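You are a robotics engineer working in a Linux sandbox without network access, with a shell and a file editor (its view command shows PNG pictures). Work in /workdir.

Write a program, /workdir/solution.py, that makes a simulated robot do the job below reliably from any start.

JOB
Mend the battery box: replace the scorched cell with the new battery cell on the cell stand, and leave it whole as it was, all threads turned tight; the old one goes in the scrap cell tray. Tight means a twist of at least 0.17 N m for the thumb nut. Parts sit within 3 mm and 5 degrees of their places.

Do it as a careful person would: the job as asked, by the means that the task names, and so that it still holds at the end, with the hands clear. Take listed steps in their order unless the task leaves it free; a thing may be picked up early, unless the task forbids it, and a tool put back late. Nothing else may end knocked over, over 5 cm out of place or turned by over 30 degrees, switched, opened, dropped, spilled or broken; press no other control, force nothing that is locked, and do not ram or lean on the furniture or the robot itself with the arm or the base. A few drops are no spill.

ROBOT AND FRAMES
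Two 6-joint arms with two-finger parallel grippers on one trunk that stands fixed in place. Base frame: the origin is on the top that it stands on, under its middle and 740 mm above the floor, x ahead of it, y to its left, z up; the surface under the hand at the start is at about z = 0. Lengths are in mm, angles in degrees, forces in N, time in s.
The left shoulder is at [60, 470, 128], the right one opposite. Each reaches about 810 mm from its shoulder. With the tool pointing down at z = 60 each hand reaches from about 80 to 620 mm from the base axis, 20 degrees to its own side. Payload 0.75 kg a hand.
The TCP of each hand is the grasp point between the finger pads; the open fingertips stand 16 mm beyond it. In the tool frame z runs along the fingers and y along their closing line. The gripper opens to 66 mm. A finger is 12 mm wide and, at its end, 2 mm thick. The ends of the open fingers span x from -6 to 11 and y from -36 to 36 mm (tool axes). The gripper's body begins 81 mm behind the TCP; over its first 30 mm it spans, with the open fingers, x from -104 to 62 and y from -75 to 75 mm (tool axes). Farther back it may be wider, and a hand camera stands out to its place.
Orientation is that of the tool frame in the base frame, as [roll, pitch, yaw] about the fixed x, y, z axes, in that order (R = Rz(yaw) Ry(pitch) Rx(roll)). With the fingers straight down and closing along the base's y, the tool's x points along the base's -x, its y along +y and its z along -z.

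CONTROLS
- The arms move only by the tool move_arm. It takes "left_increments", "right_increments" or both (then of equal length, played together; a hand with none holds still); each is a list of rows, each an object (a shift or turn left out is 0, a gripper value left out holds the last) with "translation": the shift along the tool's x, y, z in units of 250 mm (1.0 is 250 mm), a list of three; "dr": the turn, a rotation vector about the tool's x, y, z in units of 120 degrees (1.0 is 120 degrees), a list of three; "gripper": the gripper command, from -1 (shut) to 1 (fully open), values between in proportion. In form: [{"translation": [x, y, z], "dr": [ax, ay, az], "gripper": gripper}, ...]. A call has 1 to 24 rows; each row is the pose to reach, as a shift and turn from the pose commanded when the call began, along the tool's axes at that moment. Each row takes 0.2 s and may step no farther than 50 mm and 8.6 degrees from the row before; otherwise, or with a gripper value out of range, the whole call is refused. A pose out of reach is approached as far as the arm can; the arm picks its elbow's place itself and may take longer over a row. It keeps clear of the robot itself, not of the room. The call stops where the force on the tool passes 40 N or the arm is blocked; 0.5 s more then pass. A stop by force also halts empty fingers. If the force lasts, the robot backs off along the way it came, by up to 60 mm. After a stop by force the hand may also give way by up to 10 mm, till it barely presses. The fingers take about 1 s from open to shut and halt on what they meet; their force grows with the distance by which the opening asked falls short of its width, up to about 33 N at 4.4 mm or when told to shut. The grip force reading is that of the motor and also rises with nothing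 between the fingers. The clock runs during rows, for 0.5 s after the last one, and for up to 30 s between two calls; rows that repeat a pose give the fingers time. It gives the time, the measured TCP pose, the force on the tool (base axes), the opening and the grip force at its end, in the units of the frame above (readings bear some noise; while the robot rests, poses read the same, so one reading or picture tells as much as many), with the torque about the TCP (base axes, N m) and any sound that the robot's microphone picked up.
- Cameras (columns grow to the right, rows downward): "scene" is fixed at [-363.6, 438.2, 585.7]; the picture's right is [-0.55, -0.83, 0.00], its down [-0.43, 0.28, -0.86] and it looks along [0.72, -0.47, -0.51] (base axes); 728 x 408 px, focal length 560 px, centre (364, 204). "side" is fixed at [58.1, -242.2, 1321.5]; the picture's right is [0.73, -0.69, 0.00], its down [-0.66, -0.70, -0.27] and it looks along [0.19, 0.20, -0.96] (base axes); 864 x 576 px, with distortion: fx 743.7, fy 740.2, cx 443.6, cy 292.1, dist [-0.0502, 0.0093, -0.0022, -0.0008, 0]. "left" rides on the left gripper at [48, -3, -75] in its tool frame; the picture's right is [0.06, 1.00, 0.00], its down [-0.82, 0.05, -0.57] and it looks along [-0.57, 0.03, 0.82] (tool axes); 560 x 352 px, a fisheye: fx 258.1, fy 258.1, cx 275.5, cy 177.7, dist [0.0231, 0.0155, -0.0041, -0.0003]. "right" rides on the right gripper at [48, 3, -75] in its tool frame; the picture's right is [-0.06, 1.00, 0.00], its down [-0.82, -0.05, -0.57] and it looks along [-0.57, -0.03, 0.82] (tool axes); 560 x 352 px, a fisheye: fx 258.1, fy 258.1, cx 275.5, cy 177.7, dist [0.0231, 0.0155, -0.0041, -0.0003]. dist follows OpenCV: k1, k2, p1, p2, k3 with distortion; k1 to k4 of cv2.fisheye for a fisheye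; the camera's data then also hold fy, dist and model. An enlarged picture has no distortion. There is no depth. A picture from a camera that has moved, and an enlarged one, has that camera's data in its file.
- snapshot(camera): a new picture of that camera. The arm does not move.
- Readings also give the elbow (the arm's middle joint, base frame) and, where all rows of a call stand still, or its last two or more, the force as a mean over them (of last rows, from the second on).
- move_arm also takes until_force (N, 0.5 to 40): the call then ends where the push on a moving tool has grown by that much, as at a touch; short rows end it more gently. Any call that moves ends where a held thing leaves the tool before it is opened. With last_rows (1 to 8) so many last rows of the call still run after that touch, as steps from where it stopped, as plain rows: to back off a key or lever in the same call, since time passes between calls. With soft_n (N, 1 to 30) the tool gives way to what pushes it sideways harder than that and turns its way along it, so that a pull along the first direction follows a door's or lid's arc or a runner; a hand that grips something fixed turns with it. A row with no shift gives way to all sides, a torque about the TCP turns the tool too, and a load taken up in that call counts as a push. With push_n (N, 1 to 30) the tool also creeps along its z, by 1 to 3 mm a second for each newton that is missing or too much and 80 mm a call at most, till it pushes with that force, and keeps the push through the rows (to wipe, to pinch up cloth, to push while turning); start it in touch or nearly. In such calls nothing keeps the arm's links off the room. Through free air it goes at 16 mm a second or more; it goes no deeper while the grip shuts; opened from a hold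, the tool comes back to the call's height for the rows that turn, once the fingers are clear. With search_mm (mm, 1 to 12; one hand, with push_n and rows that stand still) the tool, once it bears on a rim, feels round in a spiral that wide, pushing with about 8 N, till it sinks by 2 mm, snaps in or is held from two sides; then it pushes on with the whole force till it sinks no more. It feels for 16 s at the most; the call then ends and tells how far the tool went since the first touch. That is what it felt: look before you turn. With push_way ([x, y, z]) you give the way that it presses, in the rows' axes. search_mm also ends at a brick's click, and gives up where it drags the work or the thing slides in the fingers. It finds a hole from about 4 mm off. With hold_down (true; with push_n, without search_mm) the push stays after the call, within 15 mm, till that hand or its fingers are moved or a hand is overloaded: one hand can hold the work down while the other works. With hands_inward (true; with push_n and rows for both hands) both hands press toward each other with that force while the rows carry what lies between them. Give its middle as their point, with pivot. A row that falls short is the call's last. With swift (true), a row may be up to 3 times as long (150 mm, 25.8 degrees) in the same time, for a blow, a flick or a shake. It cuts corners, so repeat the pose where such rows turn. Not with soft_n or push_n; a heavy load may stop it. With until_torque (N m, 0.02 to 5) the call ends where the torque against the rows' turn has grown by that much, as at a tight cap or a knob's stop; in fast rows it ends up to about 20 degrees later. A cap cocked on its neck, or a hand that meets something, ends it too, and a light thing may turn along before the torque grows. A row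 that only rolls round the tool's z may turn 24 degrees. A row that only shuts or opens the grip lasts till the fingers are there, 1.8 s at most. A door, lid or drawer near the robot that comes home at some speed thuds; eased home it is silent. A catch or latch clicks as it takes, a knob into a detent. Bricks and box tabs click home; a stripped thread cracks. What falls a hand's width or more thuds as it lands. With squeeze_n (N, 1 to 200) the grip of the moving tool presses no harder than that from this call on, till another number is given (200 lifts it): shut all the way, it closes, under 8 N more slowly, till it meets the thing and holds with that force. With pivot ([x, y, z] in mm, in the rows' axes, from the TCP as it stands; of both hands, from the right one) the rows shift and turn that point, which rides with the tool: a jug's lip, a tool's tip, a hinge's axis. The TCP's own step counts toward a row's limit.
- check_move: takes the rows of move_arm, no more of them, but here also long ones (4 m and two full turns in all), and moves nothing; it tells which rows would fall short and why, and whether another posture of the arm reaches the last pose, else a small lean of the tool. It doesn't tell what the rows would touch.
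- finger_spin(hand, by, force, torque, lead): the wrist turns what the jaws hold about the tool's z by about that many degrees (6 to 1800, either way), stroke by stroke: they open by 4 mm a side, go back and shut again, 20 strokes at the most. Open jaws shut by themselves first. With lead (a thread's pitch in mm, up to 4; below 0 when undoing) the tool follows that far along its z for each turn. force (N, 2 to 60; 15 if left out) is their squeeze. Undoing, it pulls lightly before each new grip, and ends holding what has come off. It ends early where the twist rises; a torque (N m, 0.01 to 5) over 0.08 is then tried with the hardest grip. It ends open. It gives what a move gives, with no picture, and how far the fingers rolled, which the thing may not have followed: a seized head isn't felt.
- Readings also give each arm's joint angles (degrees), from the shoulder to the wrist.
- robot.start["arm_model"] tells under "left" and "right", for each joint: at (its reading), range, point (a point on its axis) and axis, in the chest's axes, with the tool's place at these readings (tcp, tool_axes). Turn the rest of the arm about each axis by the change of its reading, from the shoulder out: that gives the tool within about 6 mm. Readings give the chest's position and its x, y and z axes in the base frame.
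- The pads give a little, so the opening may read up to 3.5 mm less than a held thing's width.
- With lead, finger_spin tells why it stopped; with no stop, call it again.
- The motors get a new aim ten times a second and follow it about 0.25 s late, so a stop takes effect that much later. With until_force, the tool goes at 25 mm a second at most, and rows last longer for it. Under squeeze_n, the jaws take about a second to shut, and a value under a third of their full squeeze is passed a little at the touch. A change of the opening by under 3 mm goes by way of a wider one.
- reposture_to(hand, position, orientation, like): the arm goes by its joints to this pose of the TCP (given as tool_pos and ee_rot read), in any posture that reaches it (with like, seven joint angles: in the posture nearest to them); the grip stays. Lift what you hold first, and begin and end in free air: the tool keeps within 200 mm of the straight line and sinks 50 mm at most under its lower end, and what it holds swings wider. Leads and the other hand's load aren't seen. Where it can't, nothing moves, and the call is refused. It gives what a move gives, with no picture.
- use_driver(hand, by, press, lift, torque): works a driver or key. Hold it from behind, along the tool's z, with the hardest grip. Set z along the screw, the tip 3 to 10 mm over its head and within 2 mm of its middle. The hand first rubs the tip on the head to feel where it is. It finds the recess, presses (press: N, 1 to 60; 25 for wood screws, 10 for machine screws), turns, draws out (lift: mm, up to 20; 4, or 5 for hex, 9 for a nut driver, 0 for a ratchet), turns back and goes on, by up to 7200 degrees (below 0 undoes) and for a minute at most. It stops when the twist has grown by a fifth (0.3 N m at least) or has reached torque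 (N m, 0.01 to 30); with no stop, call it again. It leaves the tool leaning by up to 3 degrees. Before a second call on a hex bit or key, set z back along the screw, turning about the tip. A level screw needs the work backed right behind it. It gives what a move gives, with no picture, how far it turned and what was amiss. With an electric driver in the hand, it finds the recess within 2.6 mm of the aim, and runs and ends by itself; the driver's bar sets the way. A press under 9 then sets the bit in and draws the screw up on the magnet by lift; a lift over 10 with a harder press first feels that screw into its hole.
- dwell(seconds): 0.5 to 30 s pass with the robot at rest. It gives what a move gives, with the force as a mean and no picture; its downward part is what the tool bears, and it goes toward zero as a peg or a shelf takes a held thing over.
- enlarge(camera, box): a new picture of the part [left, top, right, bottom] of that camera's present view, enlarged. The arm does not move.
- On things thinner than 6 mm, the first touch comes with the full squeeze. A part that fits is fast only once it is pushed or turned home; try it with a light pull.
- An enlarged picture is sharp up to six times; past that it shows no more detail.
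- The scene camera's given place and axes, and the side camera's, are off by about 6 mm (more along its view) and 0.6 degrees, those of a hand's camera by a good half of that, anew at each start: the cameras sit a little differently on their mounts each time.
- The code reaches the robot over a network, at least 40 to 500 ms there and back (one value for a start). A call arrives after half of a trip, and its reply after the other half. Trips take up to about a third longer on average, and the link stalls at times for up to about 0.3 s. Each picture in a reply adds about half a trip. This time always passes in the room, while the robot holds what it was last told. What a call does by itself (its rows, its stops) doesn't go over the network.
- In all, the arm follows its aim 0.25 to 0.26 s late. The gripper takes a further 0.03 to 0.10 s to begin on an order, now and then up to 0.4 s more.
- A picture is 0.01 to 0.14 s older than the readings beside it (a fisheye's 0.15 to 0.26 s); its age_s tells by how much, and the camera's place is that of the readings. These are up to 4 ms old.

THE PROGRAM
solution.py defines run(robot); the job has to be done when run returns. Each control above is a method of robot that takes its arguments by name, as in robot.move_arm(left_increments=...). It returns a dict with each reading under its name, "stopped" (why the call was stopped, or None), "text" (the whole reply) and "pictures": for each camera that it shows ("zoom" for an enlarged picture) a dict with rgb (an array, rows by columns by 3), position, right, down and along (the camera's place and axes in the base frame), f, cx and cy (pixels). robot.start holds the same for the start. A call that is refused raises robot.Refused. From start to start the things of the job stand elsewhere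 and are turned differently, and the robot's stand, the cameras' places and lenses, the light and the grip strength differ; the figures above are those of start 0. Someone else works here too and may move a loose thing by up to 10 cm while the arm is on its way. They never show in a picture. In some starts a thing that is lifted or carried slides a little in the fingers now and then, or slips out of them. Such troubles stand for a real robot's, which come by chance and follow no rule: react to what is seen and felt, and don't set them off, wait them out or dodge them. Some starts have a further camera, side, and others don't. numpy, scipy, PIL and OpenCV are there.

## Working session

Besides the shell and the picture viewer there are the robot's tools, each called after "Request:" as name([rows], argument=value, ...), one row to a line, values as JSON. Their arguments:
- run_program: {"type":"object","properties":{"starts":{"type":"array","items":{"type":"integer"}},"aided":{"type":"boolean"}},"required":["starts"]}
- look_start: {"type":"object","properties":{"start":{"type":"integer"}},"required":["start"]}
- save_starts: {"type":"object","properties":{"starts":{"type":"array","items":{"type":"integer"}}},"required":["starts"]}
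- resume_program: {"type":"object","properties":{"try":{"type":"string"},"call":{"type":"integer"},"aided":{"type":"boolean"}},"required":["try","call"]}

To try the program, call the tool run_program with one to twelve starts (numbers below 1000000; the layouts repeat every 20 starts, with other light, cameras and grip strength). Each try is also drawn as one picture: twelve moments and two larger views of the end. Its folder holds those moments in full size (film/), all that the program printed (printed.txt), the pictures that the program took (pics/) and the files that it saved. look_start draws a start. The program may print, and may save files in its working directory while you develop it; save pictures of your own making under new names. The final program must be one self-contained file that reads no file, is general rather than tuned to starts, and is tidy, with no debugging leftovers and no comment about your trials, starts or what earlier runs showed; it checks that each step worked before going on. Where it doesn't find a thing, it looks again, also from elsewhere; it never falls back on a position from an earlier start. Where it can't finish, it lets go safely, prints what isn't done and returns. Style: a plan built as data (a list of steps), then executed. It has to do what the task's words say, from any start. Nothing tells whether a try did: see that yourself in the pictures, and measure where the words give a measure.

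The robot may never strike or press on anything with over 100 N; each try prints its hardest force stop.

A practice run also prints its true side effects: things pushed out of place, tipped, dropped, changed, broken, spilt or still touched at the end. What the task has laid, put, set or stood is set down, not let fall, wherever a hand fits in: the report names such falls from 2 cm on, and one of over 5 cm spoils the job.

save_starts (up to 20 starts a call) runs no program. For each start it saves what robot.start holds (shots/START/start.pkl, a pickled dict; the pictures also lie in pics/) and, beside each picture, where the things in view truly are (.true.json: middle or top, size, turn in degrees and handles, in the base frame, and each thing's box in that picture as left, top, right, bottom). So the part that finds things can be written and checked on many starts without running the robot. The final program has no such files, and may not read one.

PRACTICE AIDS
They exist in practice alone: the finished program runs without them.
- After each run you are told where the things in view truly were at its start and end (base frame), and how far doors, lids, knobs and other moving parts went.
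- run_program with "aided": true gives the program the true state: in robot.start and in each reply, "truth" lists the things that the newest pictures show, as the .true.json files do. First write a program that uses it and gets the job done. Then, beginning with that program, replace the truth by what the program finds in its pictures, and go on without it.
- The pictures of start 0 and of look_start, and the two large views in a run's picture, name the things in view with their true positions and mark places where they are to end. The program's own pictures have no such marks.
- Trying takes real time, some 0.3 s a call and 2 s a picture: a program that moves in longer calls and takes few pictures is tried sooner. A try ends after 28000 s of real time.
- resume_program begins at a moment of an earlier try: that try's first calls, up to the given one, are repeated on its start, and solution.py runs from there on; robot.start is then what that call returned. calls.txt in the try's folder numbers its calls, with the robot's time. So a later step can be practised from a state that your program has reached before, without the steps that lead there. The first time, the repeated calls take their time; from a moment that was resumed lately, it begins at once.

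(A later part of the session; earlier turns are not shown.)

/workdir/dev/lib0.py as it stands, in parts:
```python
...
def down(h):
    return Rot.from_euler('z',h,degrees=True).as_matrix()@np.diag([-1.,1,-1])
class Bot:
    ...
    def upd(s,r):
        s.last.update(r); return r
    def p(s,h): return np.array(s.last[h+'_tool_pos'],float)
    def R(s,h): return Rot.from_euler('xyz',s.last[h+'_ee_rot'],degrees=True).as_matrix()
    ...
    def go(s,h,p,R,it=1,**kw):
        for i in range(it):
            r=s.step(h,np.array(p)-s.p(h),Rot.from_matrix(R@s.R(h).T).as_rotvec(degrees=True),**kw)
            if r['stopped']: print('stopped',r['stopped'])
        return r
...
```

```bash
cd /workdir; head -12 runs/003_start10/printed.txt; cat > dev/mos.py <<'E'
import sys,cv2,numpy as np,pickle,glob
def mosaic(ims,cols=3,w=560,out='/workdir/v/a.png',labels=None):
    L=[]
    for k,i in enumerate(ims):
        j=cv2.resize(i,(w,int(round(w*i.shape[0]/i.shape[1]))),interpolation=cv2.INTER_AREA if w<i.shape[1] else cv2.INTER_CUBIC)
        if labels: 
            cv2.putText(j,str(labels[k]),(3,14),0,0.45,(0,0,0),3);cv2.putText(j,str(labels[k]),(3,14),0,0.45,(0,255,255),1)
        L.append(j)
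    H=max(i.shape[0] for i in L);L=[np.pad(i,((0,H-i.shape[0]),(0,0),(0,0))) for i in L]
    while len(L)%cols:L.append(np.zeros_like(L[0]))
    cv2.imwrite(out,np.vstack([np.hstack(L[i:i+cols]) for i in range(0,len(L),cols)]))
if __name__=='__main__':
    d=glob.glob(f'/workdir/runs/{int(sys.argv[1]):03d}_*')[0]
    fs=sorted(f for f in glob.glob(d+'/pics/*.png') if '/000_' not in f)
    sel=sys.argv[2] if len(sys.argv)>2 else ':'
    fs=eval(f'fs[{sel}]') if ':' in sel else [fs[int(i)] for i in sel.split(',')]
    mosaic([cv2.imread(f) for f in fs],int(sys.argv[3]) if len(sys.argv)>3 else 3,int(sys.argv[4]) if len(sys.argv)>4 else 560,labels=[f.split('/')[-1][:-4] for f in fs])
E
python3 dev/mos.py 3
```

```text
[210, -110, 260] (array([ 2.7,  2.2, -3.7]), array([-0.8,  0. , -0.7])) [3.6 8.3 2.9] 5.0
[210, -110, 260] (array([-0.8, -0.1,  1.2]), array([ 0.2, -0.4, -0.2])) [4.1 9.1 4.5] 6.0
[210, -110, 260] (array([-1.7, -0.3,  1.1]), array([0.1, 0. , 0.5])) [0.7 3.6 1. ] 6.9
[210, -60, 200] (array([-0.1, -6.1,  4.9]), array([ 0. , -0. ,  0.4])) [-2.5 -9.2 -3.5] 8.3
[210, -60, 200] (array([ 1.2, -0.2, -1.8]), array([ 0.2, -0. ,  0. ])) [-2.9 -9.1 -3.1] 9.2
[210, -60, 200] (array([ 0. ,  1.1, -0.5]), array([ 0.2, -0.1, -0.1])) [-3.  -9.5 -2.9] 10.1
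[210, -40, 150] (array([0.2, 3.3, 4. ]), array([ 0.4, -0.1, -0. ])) [ 0.9 -0.2  2.8] 11.5
[210, -40, 150] (array([-0.6,  0.8, -2. ]), array([-0.1,  0. ,  0. ])) [1.2 0.6 0.7] 12.4
[210, -40, 150] (array([-1.3, -0.6, -2. ]), array([-0.6,  0.2, -0. ])) [-2.  -6.4 -1.5] 13.4
t: 13.4
left_tool_pos: [300.8, 296.9, 258.4]
left_ee_rot: [-179.7, 0.1, 140.3]
```

View /workdir/v/a.png

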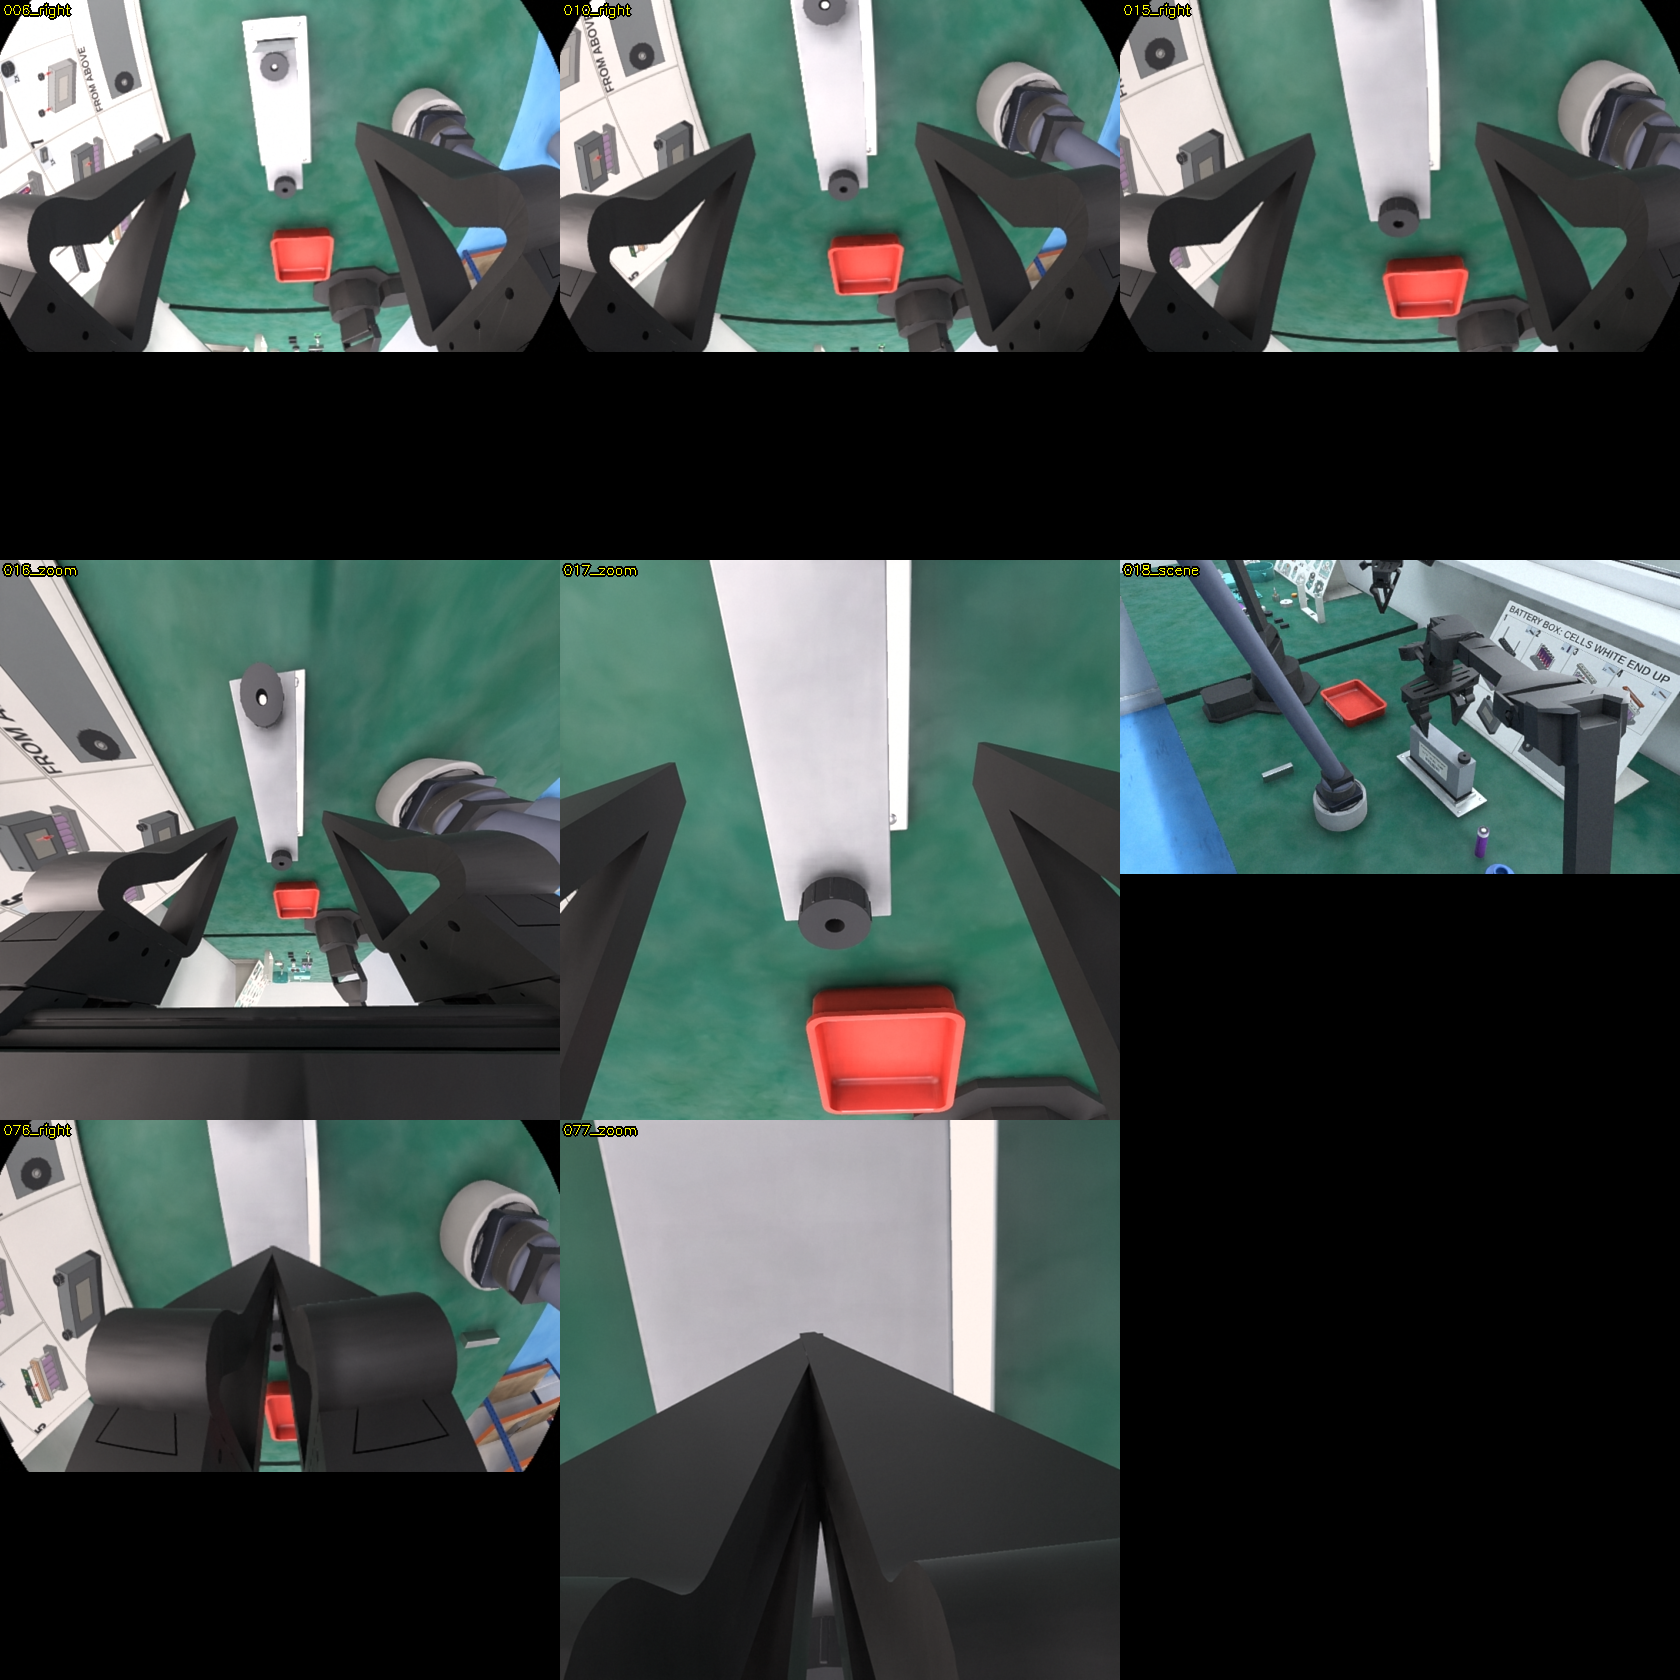

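```bash
cd /workdir; cat > dev/e2.py <<'E'
def run(robot):
    b=Bot(robot); t0=time.time(); rng=np.random.default_rng(0)
    cmd={h:[b.p(h),b.R(h)] for h in('left','right')}
    data=[dict(state={k:v for k,v in b.last.items() if k not in('pictures','text','truth')},cmd={h:list(cmd[h]) for h in cmd})]
    def mv(tg,hold=0):
        D={h:(cmd[h][1].T@(np.array(tg[h][0])-cmd[h][0]),Rot.from_matrix(cmd[h][1].T@tg[h][1]).as_rotvec(degrees=True)) for h in tg}
        n=int(max([1]+[np.ceil(np.linalg.norm(d)/40) for d,w in D.values()]+[np.ceil(np.linalg.norm(w)/8) for d,w in D.values()]))
        r=b.upd(robot.move_arm(**{h+'_increments':[{'translation':list(d*min(i,n)/n/250),'dr':list(w*min(i,n)/n/120)} for i in range(1,n+1+hold)] for h,(d,w) in D.items()}))
        if r['stopped']: print(r['stopped'])
        for h in tg: cmd[h]=[np.array(tg[h][0],float),tg[h][1]]
        data.append(dict(state={k:v for k,v in r.items() if k not in('pictures','truth')},cmd={h:list(cmd[h]) for h in cmd}))
    for pl,pr in (([250,250,250],[250,-250,250]),([150,150,150],[230,-20,190]),([230,20,190],[330,-420,190]),([330,420,190],[330,-420,190]),([330,420,60],[330,-420,60])):
        for i in range(25):
            s=[3,6,10][i%3]
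            mv({h:(np.array(p)+rng.uniform(-s,s,3),Rot.from_rotvec(rng.uniform(-s,s,3)*0.3,degrees=True).as_matrix()@down(a)) for h,p,a in(('left',np.array(pl)+[0,80,0],-70),('right',pr,70))},hold=3 if i%2 else 0)
        for i in range(3): mv({h:cmd[h] for h in cmd},hold=10)
    print(time.time()-t0)
    pickle.dump(data,open('data.pkl','wb'))
E
cat dev/lib0.py dev/e2.py > solution.py
```

```text
(no output)
```

Request:
run_program(starts=[10,6,0], aided=true)

```text
start 10: the program ran to its end; ended at 203 s after 140 calls; force stops 0; side effects: none; picture: runs/004_start10/film.png
truly, at the start (base frame, mm): battery cell middle [155.0, -224.0, 33.0], turned 30.0 degrees; battery hood middle [210.0, -40.0, 63.0], turned -90.0 degrees; thumb nut middle [210.0, 26.0, 109.0], turned -90.0 degrees; thumb nut middle [210.0, -106.0, 109.0], turned -90.0 degrees; scrap cell tray top [190.0, 290.0, 3.0], turned -90.0 degrees; battery box leaflet middle [477.0, -81.0, 133.0], turned -92.0 degrees; cell carrier middle [210.0, -40.0, 60.0], turned -90.0 degrees; cell stand middle [150.0, -280.0, 9.0], turned -90.0 degrees; scrap cell tray middle [190.0, 290.0, 15.0], turned -90.0 degrees
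truly, at the end (base frame, mm): battery cell middle [155.0, -224.0, 33.0], turned 30.0 degrees; battery hood middle [210.0, -40.0, 63.0], turned -90.0 degrees; thumb nut middle [210.0, 26.0, 109.0], turned -90.0 degrees; thumb nut middle [210.0, -106.0, 109.0], turned -90.0 degrees; scrap cell tray top [190.0, 290.0, 3.0], turned -90.0 degrees; cell stand middle [150.0, -280.0, 9.0], turned -90.0 degrees; scrap cell tray middle [190.0, 290.0, 15.0], turned -90.0 degrees; battery box leaflet middle [477.0, -81.0, 133.0], turned -92.0 degrees; cell carrier middle [210.0, -40.0, 60.0], turned -90.0 degrees; fan yoke middle [355.0, 895.0, 56.0], turned -90.0 degrees
202.90656423568726

start 6: the program ran to its end; ended at 224 s after 140 calls; force stops 0; side effects: none; picture: runs/004_start6/film.png
truly, at the start (base frame, mm): battery cell middle [219.0, -232.0, 33.0], turned 147.0 degrees; battery hood middle [210.0, -90.0, 63.0], turned -90.0 degrees; thumb nut middle [210.0, -24.0, 109.0], turned -90.0 degrees; thumb nut middle [210.0, -156.0, 109.0], turned -90.0 degrees; scrap cell tray top [190.0, 240.0, 3.0], turned -90.0 degrees; cell carrier middle [210.0, -90.0, 60.0], turned -90.0 degrees; battery box leaflet middle [502.0, 18.0, 133.0], turned -96.0 degrees; scrap cell tray middle [190.0, 240.0, 15.0], turned -90.0 degrees; cell stand middle [150.0, -330.0, 9.0], turned -90.0 degrees; steel weight middle [-65.0, 110.0, 10.0], turned -92.0 degrees
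truly, at the end (base frame, mm): battery cell middle [219.0, -232.0, 33.0], turned 147.0 degrees; battery hood middle [210.0, -90.0, 63.0], turned -90.0 degrees; thumb nut middle [210.0, -24.0, 109.0], turned -90.0 degrees; thumb nut middle [210.0, -156.0, 109.0], turned -90.0 degrees; scrap cell tray top [190.0, 240.0, 3.0], turned -90.0 degrees; cell stand middle [150.0, -330.0, 9.0], turned -90.0 degrees; scrap cell tray middle [190.0, 240.0, 15.0], turned -90.0 degrees; fan yoke middle [355.0, 845.0, 56.0], turned -90.0 degrees; cell carrier middle [210.0, -90.0, 60.0], turned -90.0 degrees
208.6416356563568

start 0: the program ran to its end; ended at 205 s after 140 calls; force stops 0; side effects: none; picture: runs/004_start0/film.png
truly, at the start (base frame, mm): battery cell middle [142.0, -82.0, 33.0], turned 170.0 degrees; battery hood middle [310.0, -40.0, 63.0], turned -90.0 degrees; thumb nut middle [310.0, 26.0, 109.0], turned -90.0 degrees; thumb nut middle [310.0, -106.0, 109.0], turned -90.0 degrees; scrap cell tray top [290.0, 290.0, 3.0], turned -90.0 degrees; cell carrier middle [310.0, -40.0, 60.0], turned -90.0 degrees; cell stand middle [250.0, -280.0, 9.0], turned -90.0 degrees; battery box leaflet middle [546.0, -71.0, 133.0], turned -71.0 degrees; scrap cell tray middle [290.0, 290.0, 15.0], turned -90.0 degrees; steel weight middle [35.0, 160.0, 10.0], turned -92.0 degrees
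truly, at the end (base frame, mm): battery cell middle [142.0, -82.0, 33.0], turned 170.0 degrees; battery hood middle [310.0, -40.0, 63.0], turned -90.0 degrees; thumb nut middle [310.0, 26.0, 109.0], turned -90.0 degrees; thumb nut middle [310.0, -106.0, 109.0], turned -90.0 degrees; scrap cell tray top [290.0, 290.0, 3.0], turned -90.0 degrees; cell stand middle [250.0, -280.0, 9.0], turned -90.0 degrees; scrap cell tray middle [290.0, 290.0, 15.0], turned -90.0 degrees; cell carrier middle [310.0, -40.0, 60.0], turned -90.0 degrees; battery box leaflet middle [546.0, -71.0, 133.0], turned -71.0 degrees; fan yoke middle [455.0, 895.0, 56.0], turned -90.0 degrees; steel weight middle [35.0, 160.0, 10.0], turned -92.0 degrees
195.24261665344238
```

```bash
cd /workdir/dev; cat > kin.py <<'E'
import numpy as np
from scipy.spatial.transform import Rotation as Rot
def rz(a): c,s=np.cos(a),np.sin(a); return np.array([[c,-s,0],[s,c,0],[0,0,1.]])
def ry(a): c,s=np.cos(a),np.sin(a); return np.array([[c,0,s],[0,1.,0],[-s,0,c]])
PAR=np.array([60,470,128,306,300,200,0,0,0,0,0,0,0,0,0.])
def fk(h,q,P=PAR,full=False):
    s=-1 if h=='left' else 1
    q=np.radians(np.array(q)+P[6:12])
    o=np.array([P[0],-s*P[1],P[2]])
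    R1=rz(s*q[0]); R2=R1@ry(q[1]+np.arctan2(60,300)); e=o+R2[:,2]*P[3]
    R3=R1@ry(q[1]+q[2]); w=e+R3[:,2]*P[4]
    R4=R3@rz(s*q[3]); R5=R4@ry(q[4]); R6=R5@rz(s*q[5]); p=w+R6[:,2]*P[5]+R6[:,0]*P[12]+R6[:,1]*P[13]
    if full:
        ax=np.array([s*R1[:,2],R1[:,1],R1[:,1],s*R3[:,2],R4[:,1],s*R5[:,2]]);pt=np.array([o,o,e,w,w,w])
        return p,R6,ax,pt
    return p,R6
def jac(h,q,P=PAR):
    p,R,ax,pt=fk(h,q,P,True)
    return p,R,np.vstack([np.cross(ax,p-pt).T*np.pi/180,ax.T])
def ik(h,p,R,q,P=PAR):
    q=np.array(q,float)
    for i in range(30):
        p0,R0,J=jac(h,q,P); e=np.r_[p-p0,Rot.from_matrix(R@R0.T).as_rotvec(degrees=True)]
        d=np.linalg.solve(J,e); q+=np.clip(d,-10,10)
        if abs(d).max()<1e-4: break
    return q
E
cat > t2.py <<'E'
from kin import *
import pickle
from scipy.optimize import least_squares
np.set_printoptions(precision=2,suppress=True,linewidth=170)
for s in (10,6,0):
  D=pickle.load(open(f'../runs/004_start{s}/data.pkl','rb'))
  for h in('left','right'):
    Q=[np.delete(d['state'][h+'_joint angles'],2) for d in D];Ps=[d['state'][h+'_tool_pos'] for d in D];Rs=[Rot.from_euler('xyz',d['state'][h+'_ee_rot'],degrees=True).as_matrix() for d in D]
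    def res(P):
        r=[]
        for q,p,R in zip(Q,Ps,Rs):
            a,B=fk(h,q,P); r.append(np.r_[a-p,3*Rot.from_matrix(B@R.T).as_rotvec(degrees=True)])
        return np.ravel(r)
    o=least_squares(res,PAR); print(h,o.x,o.fun.reshape(-1,6).std(0), res(PAR).reshape(-1,6).std(0))
print(D[5]['state']['text'][-700:])
E
python3 t2.py
```

```text
left [ 60.08 469.83 128.53 305.99 299.95 200.41  -0.01  -0.1    0.09   0.02  -0.02   0.02   0.11   0.03   0.  ] [0.23 0.2  0.23 0.16 0.15 0.14] [0.26 0.29 0.25 0.15 0.14 0.14]
right [ 59.64 470.33 128.97 305.84 300.08 200.66  -0.01  -0.1    0.1    0.02  -0.03   0.03  -0.41  -0.16   0.  ] [0.22 0.19 0.25 0.14 0.15 0.16] [0.24 0.24 0.28 0.14 0.15 0.16]
left [ 60.1  469.7  129.08 305.85 299.98 200.86  -0.01  -0.09   0.09   0.02  -0.01   0.03   0.3    0.     0.  ] [0.21 0.18 0.2  0.14 0.16 0.15] [0.25 0.27 0.23 0.13 0.15 0.15]
right [ 60.19 470.17 127.69 305.95 299.9  199.5   -0.    -0.09   0.09   0.03  -0.04   0.03  -0.13   0.19   0.  ] [0.22 0.19 0.24 0.14 0.16 0.15] [0.24 0.24 0.27 0.13 0.15 0.14]
left [ 59.68 470.05 129.17 305.89 299.91 200.94  -0.01  -0.08   0.08   0.02  -0.04   0.03  -0.22   0.28   0.  ] [0.23 0.18 0.22 0.13 0.16 0.14] [0.25 0.28 0.23 0.13 0.15 0.14]
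right [ 59.92 470.23 128.51 305.89 300.02 200.24   0.    -0.11   0.11   0.03  -0.03   0.04  -0.29  -0.05   0.  ] [0.21 0.18 0.25 0.14 0.16 0.15] [0.23 0.24 0.3  0.13 0.15 0.15]
-4.3, 4.3]
left_moment: [0.03, -0.12, 0.14]
left_grip_width: 66.1
left_finger_force: 0.1
left_joint angles: [34.7, -24.3, 0.0, 108.9, 2.0, 95.3, -36.9]
left_elbow: [3.0, 509.0, 425.9]
right_tool_pos: [249.6, -254.2, 248.6]
right_ee_rot: [-179.5, 1.4, -111.5]
right_wrist_force: [5.7, 4.2, 4.2]
right_moment: [-0.06, 0.11, 0.09]
right_grip_width: 66.1
right_finger_force: 0.0
right_joint angles: [48.7, -14.5, 0.0, 101.7, 0.0, 91.3, -19.8]
right_elbow: [47.9, -483.0, 433.1]
left joints allow a turn about the tool's z of: [130.0, -210.0]
right joints allow a turn about the tool's z of: [190.0, -150.0]
chest position: [0.1, 0.0, 128.0]
chest axes: [[1.0, 0.0, 0.0], [0.0, 1.0, 0.0], [0.0, 0.0, 1.0]]
```

```bash
cd /workdir/dev; python3 -c "import matplotlib" ; cat > plot.py <<'E'
import numpy as np, cv2
def panel(series,w=270,h=200,title='',line=False):
    im=np.full((h,w,3),255,np.uint8)
    X=np.concatenate([np.ravel(s[0]) for s in series]);Y=np.concatenate([np.ravel(s[1]) for s in series])
    x0,x1,y0,y1=X.min(),X.max(),Y.min(),Y.max();x1+=1e-9;y1+=1e-9
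    f=lambda x,y:(int(10+(x-x0)/(x1-x0)*(w-20)),int(h-16-(y-y0)/(y1-y0)*(h-34)))
    if y0<0<y1:cv2.line(im,f(x0,0),f(x1,0),(200,200,200))
    if x0<0<x1:cv2.line(im,f(0,y0),f(0,y1),(200,200,200))
    for s,c in zip(series,[(255,0,0),(0,0,255),(0,150,0),(0,150,200),(200,0,200),(100,100,100)]*5):
        P=[f(x,y) for x,y in zip(*s)]
        for p in P:cv2.circle(im,p,1,c,-1)
        if line: cv2.polylines(im,[np.array(P)],False,c)
    cv2.putText(im,f'{title} y[{y0:.2f},{y1:.2f}]',(2,12),0,.4,(0,0,0));cv2.putText(im,f'x[{x0:.2f},{x1:.2f}]',(2,h-3),0,.4,(0,0,0))
    cv2.rectangle(im,(0,0),(w-1,h-1),(0,0,0));return im
def grid(rows,out='/workdir/v/a.png'): cv2.imwrite(out,np.vstack([np.hstack(r) for r in rows]))
E
cat > t3.py <<'E'
from kin import *
from plot import *
import pickle
rows=[[[] for j in range(6)] for k in range(4)]
for s in (10,6,0):
  D=pickle.load(open(f'../runs/004_start{s}/data.pkl','rb'))
  for k,h in enumerate(('left','right')):
    Q=np.array([np.delete(d['state'][h+'_joint angles'],2) for d in D])
    C=np.array([ik(h,*d['cmd'][h],q) for d,q in zip(D,Q)])
    T=[]
    for d,q in zip(D,Q):
        J=jac(h,q)[2].copy();J[:3]*=180/np.pi/1000
        T.append(J.T@np.r_[d['state'][h+'_wrist_force'],d['state'][h+'_moment']])
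    T=np.array(T);E=C-Q;dq=np.diff(Q,axis=0)
    for j in range(6):
        rows[2*k][j].append((np.clip(dq[:,j],-2,2),E[1:,j]))
        rows[2*k+1][j].append((E[:,j],T[:,j]))
grid([[panel(s,title=f'j{j}') for j,s in enumerate(r)] for r in rows])
E
python3 t3.py
```

```text
Traceback (most recent call last):
  File "<string>", line 1, in <module>
    import matplotlib
ModuleNotFoundError: No module named 'matplotlib'
```

View /workdir/v/a.png

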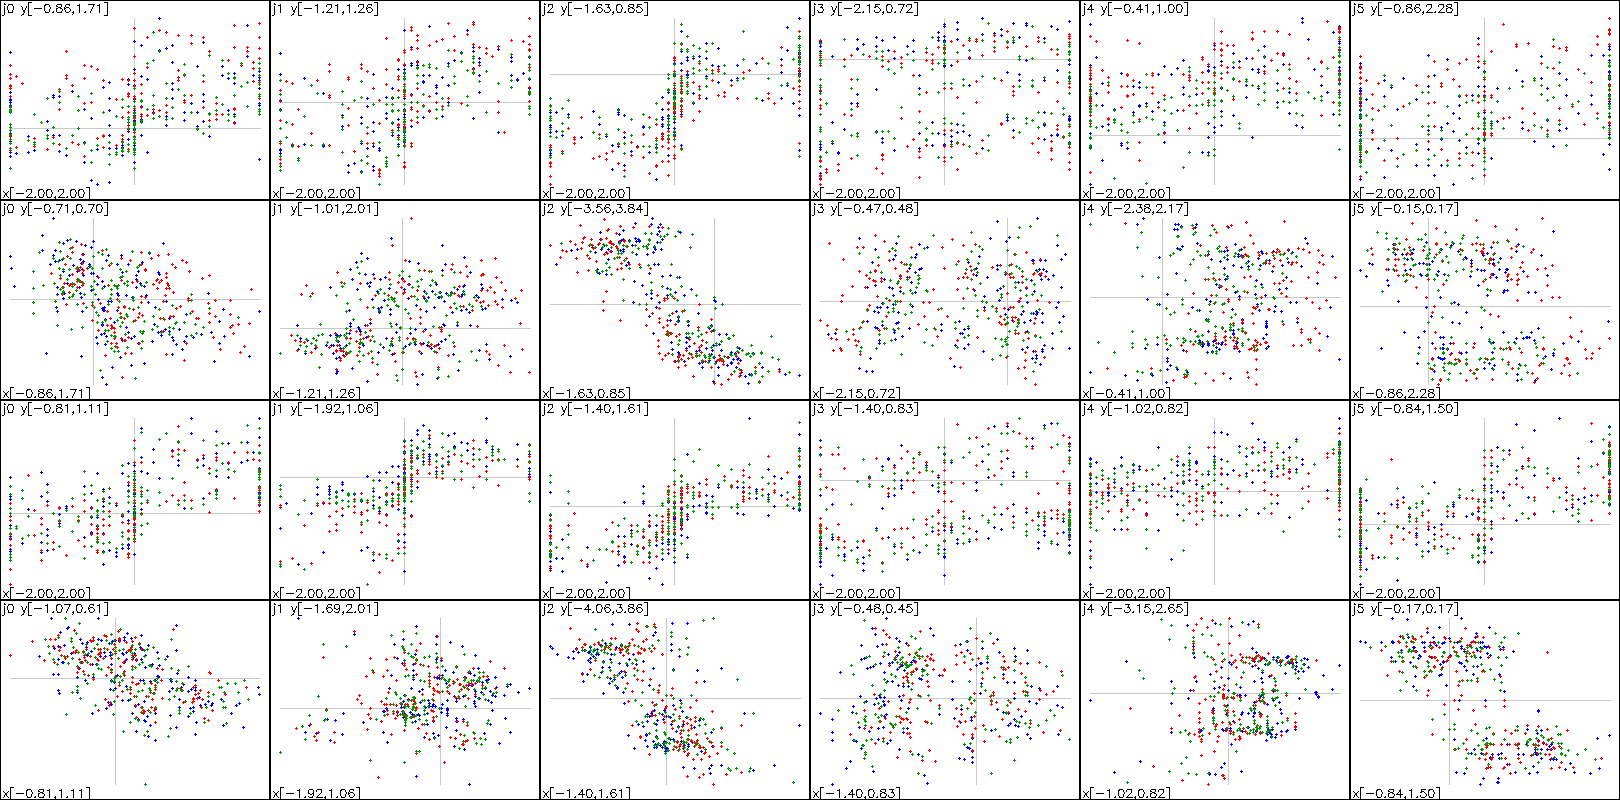

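```bash
cd /workdir/dev; cat > t3.py <<'E'
from kin import *
from plot import *
import pickle
rows=[[[] for j in range(6)] for k in range(6)]
for s in (10,6,0):
  D=pickle.load(open(f'../runs/004_start{s}/data.pkl','rb'))
  for k,h in enumerate(('left','right')):
    Q=np.array([np.delete(d['state'][h+'_joint angles'],2) for d in D])
    Rm=[fk(h,q)[1] for q in Q]
    c=[fk(h,Q[0])]
    for i in range(1,len(D)):
        p0,R0=D[i-1]['cmd'][h];p1,R1=D[i]['cmd'][h]
        d=R0.T@(p1-p0);W=R0.T@R1;M=Rm[i-1]
        c.append((c[-1][0]+M@d,M@W@M.T@c[-1][1]))
    C=np.array([ik(h,*a,q) for a,q in zip(c,Q)])
    C0=np.array([ik(h,*d['cmd'][h],q) for d,q in zip(D,Q)])
    E=C-Q;dq=np.diff(Q,axis=0)
    for j in range(6):
        rows[3*k][j].append((np.clip(dq[:,j],-2,2),E[1:,j]))
        rows[3*k+1][j].append((np.arange(len(E)),E[:,j]))
        rows[3*k+2][j].append((np.arange(len(E)),(C0-Q)[:,j]))
grid([[panel(s,title=f'j{j}',h=160) for j,s in enumerate(r)] for r in rows])
E
python3 t3.py
```

```text
(no output)
```

View /workdir/v/a.png

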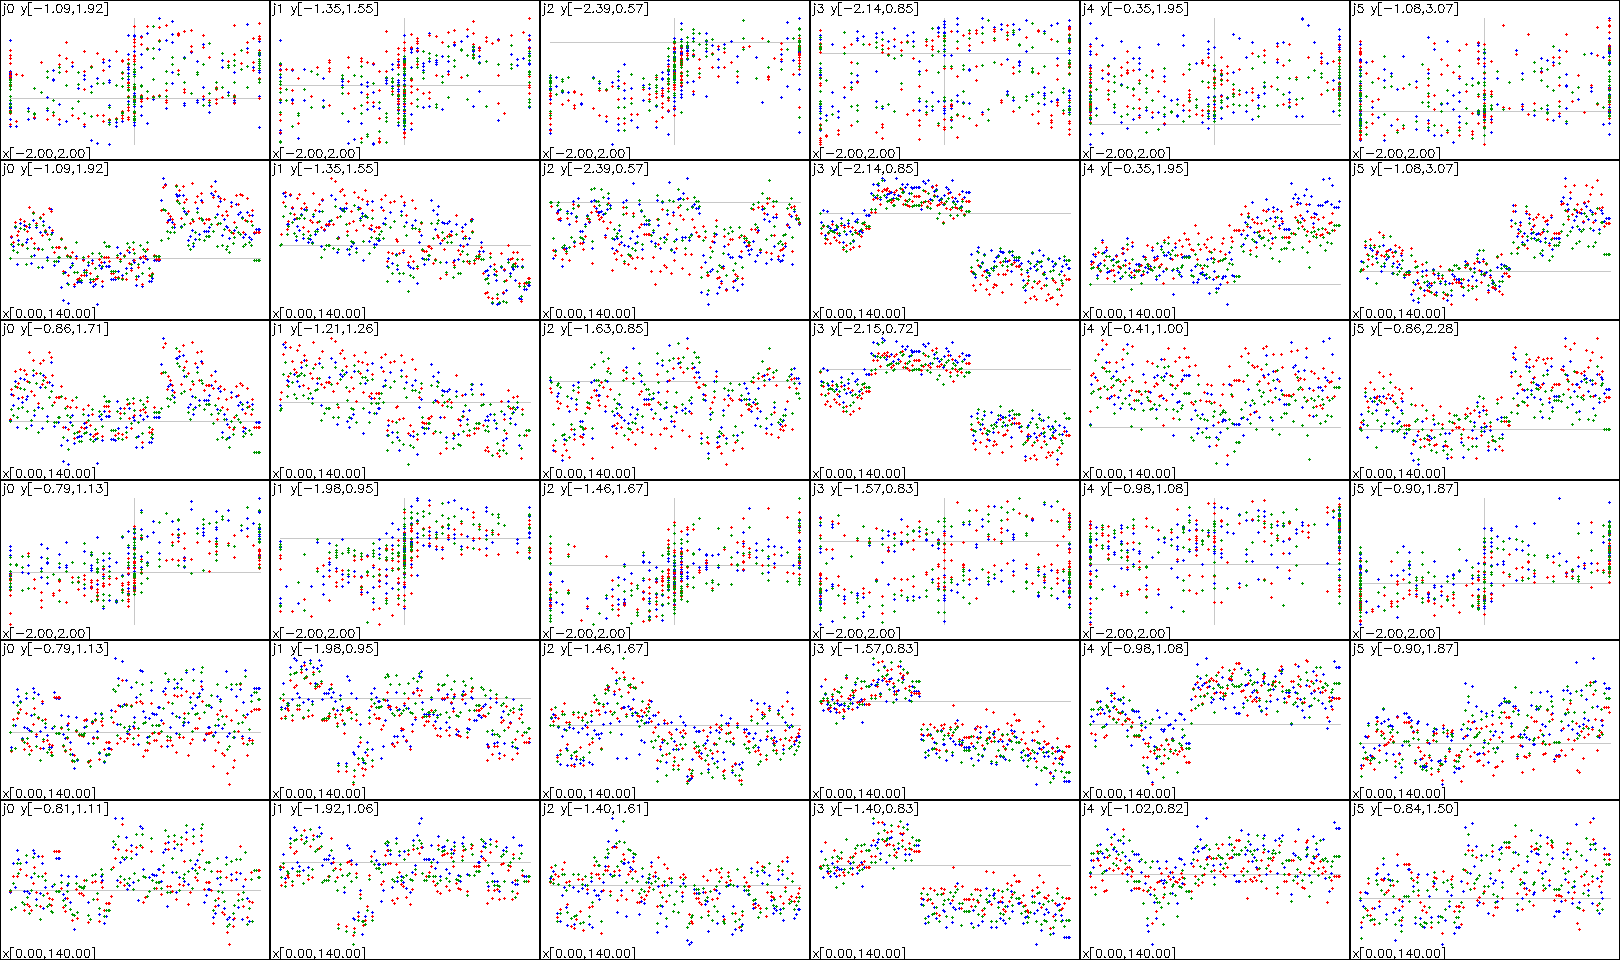

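```bash
cd /workdir/dev; cat > t4.py <<'E'
from kin import *
import pickle
np.set_printoptions(precision=2,suppress=True,linewidth=190,formatter={'float':lambda x:f'{x:5.2f}'})
D=pickle.load(open(f'../runs/004_start10/data.pkl','rb'));h='right'
Q=np.array([np.delete(d['state'][h+'_joint angles'],2) for d in D])
C=np.array([ik(h,*d['cmd'][h],q) for d,q in zip(D,Q)])
for i in range(1,32):
    d=D[i]['state'];J=jac(h,Q[i])[2].copy();J[:3]*=180/np.pi/1000
    print(f'{i:2d}',Q[i]-Q[i-1],C[i]-Q[i],J.T@np.r_[d[h+'_wrist_force'],d[h+'_moment']],d[h+'_wrist_force'],d[h+'_moment'])
print(set(l for d in D[1:] for l in d['state']['text'].split('\n') if not l.startswith(('left','right','t:','chest'))))
E
python3 t4.py
```

```text
 1 [-2.50 -26.10 30.10  0.60 -5.50 -70.80] [-0.28 -0.34  0.22  0.24  0.20 -0.53] [ 0.10 -0.15 -2.23  0.14 -1.32  0.17] [3.7, 5.7, 3.4] [-0.06, -0.02, -0.17]
 2 [ 0.40 -0.20  0.70 -0.90  0.60 -0.80] [ 0.41  0.19  0.34 -0.21  0.10 -0.14] [-0.13 -0.31 -1.34 -0.01 -0.64  0.12] [2.2, 2.5, 2.5] [-0.01, 0.02, -0.12]
 3 [-1.70 -0.40  1.30  1.10 -2.30 -0.60] [ 0.05 -0.36  0.27  0.10 -0.20  0.11] [ 0.25 -0.10 -2.25  0.20 -1.29  0.11] [3.7, 6.0, 3.4] [-0.12, 0.02, -0.11]
 4 [ 0.70 -0.20 -0.20 -0.70  0.90 -0.10] [ 0.61 -0.30 -0.67 -0.11  0.22  0.09] [-0.57  1.19  0.99 -0.34 -0.25 -0.00] [2.0, -0.7, -4.1] [0.1, -0.02, 0.0]
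 5 [ 0.20 -1.20  0.40 -0.10 -0.60  1.60] [ 0.47 -0.25  0.02 -0.15  0.30  0.38] [-0.49 -0.17 -2.36 -0.34 -1.35 -0.12] [6.2, 3.8, 3.7] [0.01, 0.1, 0.12]
 6 [ 2.90  3.00 -2.40 -0.80  3.10 -0.70] [ 0.42  0.56 -0.87 -0.21  0.43 -0.30] [-0.01  0.17  2.30  0.09  1.27  0.10] [-4.6, -5.2, -3.7] [0.08, -0.04, -0.1]
 7 [-2.50 -1.00  0.20  0.70 -1.30 -0.90] [-0.17 -0.13 -0.23  0.04  0.31 -0.38] [ 0.01  0.04 -2.25  0.03 -1.38  0.13] [4.5, 5.9, 3.3] [-0.12, 0.02, -0.13]
 8 [-1.20  0.20  0.10  2.30 -1.20 -2.30] [-0.00  0.83 -0.05 -0.14  0.24 -0.17] [ 0.38 -0.54 -0.75  0.30 -0.05  0.11] [-0.8, 1.6, 2.4] [-0.1, 0.03, -0.11]
 9 [ 1.30  0.20  0.10 -2.20 -0.20  0.10] [ 0.44  0.76 -0.52 -0.20  0.06  0.45] [-0.10 -0.23  1.03 -0.11  0.93 -0.17] [-2.0, -3.7, -0.5] [-0.04, 0.12, 0.17]
10 [ 0.00  0.00 -0.20 -0.10  2.20  2.90] [-0.01  0.00 -0.95 -0.04  0.64  0.47] [-0.04  1.07  1.18 -0.11 -0.01 -0.12] [0.2, -0.6, -4.0] [0.04, -0.04, 0.12]
11 [-0.70 -0.20  0.70 -0.20 -1.20 -1.10] [-0.04 -0.09 -0.01 -0.08  0.28 -0.15] [ 0.26  0.07 -2.50  0.32 -1.63  0.12] [4.6, 7.1, 3.2] [0.02, 0.07, -0.12]
12 [-2.30  0.10 -1.10  2.20  1.10 -0.10] [ 0.20  0.66 -0.79 -0.08  0.43  0.35] [ 0.44  0.46  2.55  0.27  1.25  0.10] [-5.9, -3.7, -4.7] [0.04, -0.08, -0.1]
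13 [ 3.00 -1.40  2.10 -1.80 -2.00  0.50] [ 0.61 -0.18 -0.05 -0.33  0.35  0.64] [-0.10  0.01 -2.31 -0.09 -1.42 -0.10] [5.4, 5.2, 3.3] [-0.04, 0.08, 0.1]
14 [ 1.10  0.70 -1.80 -1.20  1.30  0.30] [ 0.56  0.75 -0.94 -0.08  0.58  0.38] [-0.39  0.28  1.83 -0.28  0.93 -0.12] [-1.9, -4.9, -3.3] [0.08, -0.01, 0.12]
15 [-3.60  1.00 -0.90  4.30  0.00 -3.50] [-0.13  0.60 -0.82  0.46  0.33 -0.29] [ 0.60  0.12  2.13  0.27  1.26  0.09] [-6.0, -3.3, -3.3] [-0.04, -0.11, -0.09]
16 [ 2.80 -1.00  1.50 -3.50 -0.90  3.90] [ 0.52 -0.10 -0.15 -0.13  0.49  0.46] [-0.06  0.04 -2.05 -0.07 -1.26 -0.17] [5.0, 4.6, 3.0] [-0.02, 0.13, 0.17]
17 [-0.60  0.80 -0.40 -0.10  1.20  0.10] [-0.04  0.79 -0.92  0.03  0.49  0.34] [ 0.23  0.47  1.92  0.19  0.85 -0.00] [-3.7, -3.0, -3.8] [0.08, -0.03, 0.0]
18 [ 1.50 -3.60  4.80 -0.70 -4.80  1.50] [ 0.42 -0.15 -0.07 -0.07  0.31  0.35] [-0.38  0.17 -2.23 -0.28 -1.48 -0.08] [6.2, 4.8, 2.7] [-0.02, 0.1, 0.08]
19 [-0.80  1.30 -3.30  1.10  4.30 -0.90] [-0.27  0.65 -0.88  0.05  0.45 -0.26] [ 0.39  0.25  2.02  0.28  1.07  0.12] [-5.0, -3.1, -3.5] [0.0, -0.09, -0.12]
20 [ 0.10  0.10  0.50  0.30 -1.60 -1.40] [ 0.06  0.27  0.00  0.30  0.26 -0.78] [-0.23 -0.25 -0.85 -0.14 -0.31  0.12] [1.5, 1.2, 1.9] [-0.1, 0.0, -0.12]
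21 [-0.20  0.90  0.00  0.50 -1.90  1.10] [-0.03  0.61 -0.20 -0.14 -0.00  0.62] [-0.02 -0.06  0.63 -0.13  0.53 -0.15] [-1.0, -2.1, -0.4] [-0.07, 0.04, 0.15]
22 [ 0.00  0.40 -1.90 -0.70  4.40  0.10] [-0.21  0.83 -0.94 -0.00  0.20 -0.21] [ 0.24  0.53  2.24  0.18  0.98  0.01] [-4.2, -3.6, -4.5] [0.09, -0.05, -0.01]
23 [-0.70  0.40 -0.10  1.10 -1.10 -2.60] [-0.22  0.70  0.08  0.05 -0.24 -0.50] [ 0.31 -0.80 -0.30  0.20  0.42  0.08] [-2.1, -0.4, 2.3] [-0.11, 0.0, -0.08]
24 [-0.70 -0.40  0.00 -1.00 -0.30 -0.80] [ 0.07 -0.05 -1.01 -0.38  0.33 -0.04] [ 0.38  1.09  0.81  0.35 -0.23  0.12] [-0.6, 1.9, -3.4] [0.04, -0.01, -0.12]
25 [ 0.30 -0.30  1.10  0.50 -0.40  1.20] [ 0.59  0.08 -0.14 -0.03  0.29  0.64] [-0.33 -0.01 -2.18 -0.36 -1.44 -0.09] [5.7, 4.3, 2.8] [-0.04, -0.09, 0.09]
26 [ 0.10  0.00  0.10  0.00  0.00  0.00] [ 0.49  0.08 -0.24 -0.03  0.29  0.64] [-0.30  0.16 -1.74 -0.30 -1.31 -0.11] [5.1, 3.7, 1.7] [0.03, -0.08, 0.11]
27 [ 0.00  0.00  0.00  0.00  0.00  0.10] [ 0.49  0.08 -0.24 -0.03  0.29  0.54] [-0.29 -0.17 -1.69 -0.33 -1.03 -0.13] [4.3, 2.7, 2.4] [0.0, -0.08, 0.13]
28 [ 0.00 -0.10  0.10  0.00  0.10  0.00] [ 0.49  0.18 -0.34 -0.03  0.19  0.54] [-0.22 -0.24 -1.24 -0.23 -0.68 -0.09] [2.9, 1.7, 2.0] [0.01, -0.05, 0.09]
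29 [21.10 39.00 -40.20 -1.80  1.80 21.60] [ 0.23 -0.01 -0.16  0.35  0.02  0.48] [-0.44  0.66  3.02 -0.15  2.35 -0.11] [-3.2, -11.5, -3.0] [0.04, 0.03, 0.11]
30 [ 0.00  0.50 -0.80  1.60  0.70  1.40] [-0.05  0.11  0.07  0.73 -0.24  0.23] [-0.24  1.45  3.61 -0.20  2.44 -0.10] [-3.7, -12.0, -4.8] [0.04, -0.07, 0.1]
31 [ 0.00  0.10  0.00 -3.90  1.00 -3.50] [-0.12 -0.13  0.46  0.35 -0.13 -0.45] [ 0.22  0.03  0.83  0.24  0.68  0.10] [-2.1, -3.4, -0.8] [0.13, 0.04, -0.1]
set()
```

```bash
cd /workdir; cat > dev/e3.py <<'E'
def run(robot):
    b=Bot(robot); t0=time.time(); rng=np.random.default_rng(0)
    H=('left','right')
    b.go('left',[230,150,220],down(-70),it=2);b.go('right',[210,-60,180],down(90),it=2)
    qc={h:np.delete(b.last[h+'_joint angles'],2) for h in H}
    data=[]
    def mv(path,tag):
        kw={}
        for h in H:
            p0,R0=fk(h,qc[h]);rows=[]
            for dq in path:
                p,R=fk(h,qc[h]+dq);rows.append({'translation':list(R0.T@(p-p0)/250),'dr':list(Rot.from_matrix(R0.T@R).as_rotvec(degrees=True)/120)})
            kw[h+'_increments']=rows;qc[h]=qc[h]+path[-1]
        r=b.upd(robot.move_arm(**kw))
        data.append(dict(tag=tag,state={k:v for k,v in r.items() if k not in('pictures','truth')},qc=dict(qc),path=path))
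    I=np.eye(6)
    for js in ([0],[1],[2],[3,4,5]):
        for sg,n in((1,10),(-1,12)):
            for i in range(n): mv([I[js].sum(0)*sg*0.2],str(js))
    for i in range(16):
        s=np.array([1,1,-1,1,1,1])*(1 if i%2 else -1)
        mv([s*1.5,s*1.5,s*1.0,s*.5,s*0,s*0],'ret')
    for i in range(16):
        s=np.array([.5,.7,-.7,.3,.3,.6])*(1 if i%2 else -1)
        mv([s*a for a in(1,1,-.8,-.8,.6,.6,-.4,-.4,.2,0,0)],'dith')
    pickle.dump(data,open('data.pkl','wb'))
E
cat dev/lib0.py dev/kin.py dev/e3.py > solution.py
cat > dev/t5.py <<'E'
from kin import *
from plot import *
import pickle
D=pickle.load(open(f'../runs/005_start10/data.pkl','rb'));rows=[]
for h in('left','right'):
  Q=np.array([np.delete(d['state'][h+'_joint angles'],2) for d in D]);C=np.array([d['qc'][h] for d in D]);n=np.arange(len(Q))
  P=[panel([(n,C[:,j]-C[0,j]),(n,Q[:,j]-C[0,j])],w=540,h=220,title=f'{h}{j}',line=True) for j in range(6)]
  rows+=[P[:3],P[3:]]
grid(rows)
print(np.array([d['state']['right_tool_pos'] for d in D[-32:]]).T)
E
```

```text
(no output)
```

Request:
run_program(starts=[10], aided=true)

```text
start 10: the program ran to its end; ended at 166 s after 124 calls; force stops 0; side effects: none; picture: runs/005_start10/film.png
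truly, at the start (base frame, mm): battery cell middle [155.0, -224.0, 33.0], turned 30.0 degrees; battery hood middle [210.0, -40.0, 63.0], turned -90.0 degrees; thumb nut middle [210.0, 26.0, 109.0], turned -90.0 degrees; thumb nut middle [210.0, -106.0, 109.0], turned -90.0 degrees; scrap cell tray top [190.0, 290.0, 3.0], turned -90.0 degrees; battery box leaflet middle [477.0, -81.0, 133.0], turned -92.0 degrees; cell carrier middle [210.0, -40.0, 60.0], turned -90.0 degrees; cell stand middle [150.0, -280.0, 9.0], turned -90.0 degrees; scrap cell tray middle [190.0, 290.0, 15.0], turned -90.0 degrees
truly, at the end (base frame, mm): battery cell middle [155.0, -224.0, 33.0], turned 30.0 degrees; battery hood middle [210.0, -40.0, 63.0], turned -90.0 degrees; thumb nut middle [210.0, 26.0, 109.0], turned -90.0 degrees; thumb nut middle [210.0, -106.0, 109.0], turned -90.0 degrees; scrap cell tray top [190.0, 290.0, 3.0], turned -90.0 degrees; cell carrier middle [210.0, -40.0, 60.0], turned -90.0 degrees; scrap cell tray middle [190.0, 290.0, 15.0], turned -90.0 degrees; battery box leaflet middle [477.0, -81.0, 133.0], turned -92.0 degrees; cell stand middle [150.0, -280.0, 9.0], turned -90.0 degrees; steel weight middle [-65.0, 160.0, 10.0], turned -92.0 degrees
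```

```bash
cd /workdir/dev; python3 t5.py
```

```text
[[219.1 215.  216.3 214.4 217.  213.5 216.3 214.8 219.1 214.8 217.7 214.7
  217.5 215.1 217.  214.8 216.6 215.7 215.6 216.4 216.3 215.8 215.4 216.7
  217.5 215.6 215.7 215.7 216.  215.4 215.8 216.1]
 [-62.8 -56.8 -61.9 -57.4 -61.8 -57.  -63.1 -56.7 -61.7 -56.3 -62.9 -57.7
  -62.9 -58.5 -62.  -58.1 -59.8 -59.6 -59.6 -59.9 -59.6 -59.5 -59.6 -60.5
  -59.9 -58.8 -60.3 -58.8 -59.9 -60.  -60.1 -60. ]
 [181.2 173.9 179.  173.3 180.3 173.3 179.3 175.4 180.3 174.9 180.1 174.1
  179.3 173.4 181.  174.7 178.  177.1 176.6 176.6 177.5 177.5 178.8 177.7
  178.7 178.  176.8 178.8 176.9 176.1 176.2 177.3]]
```

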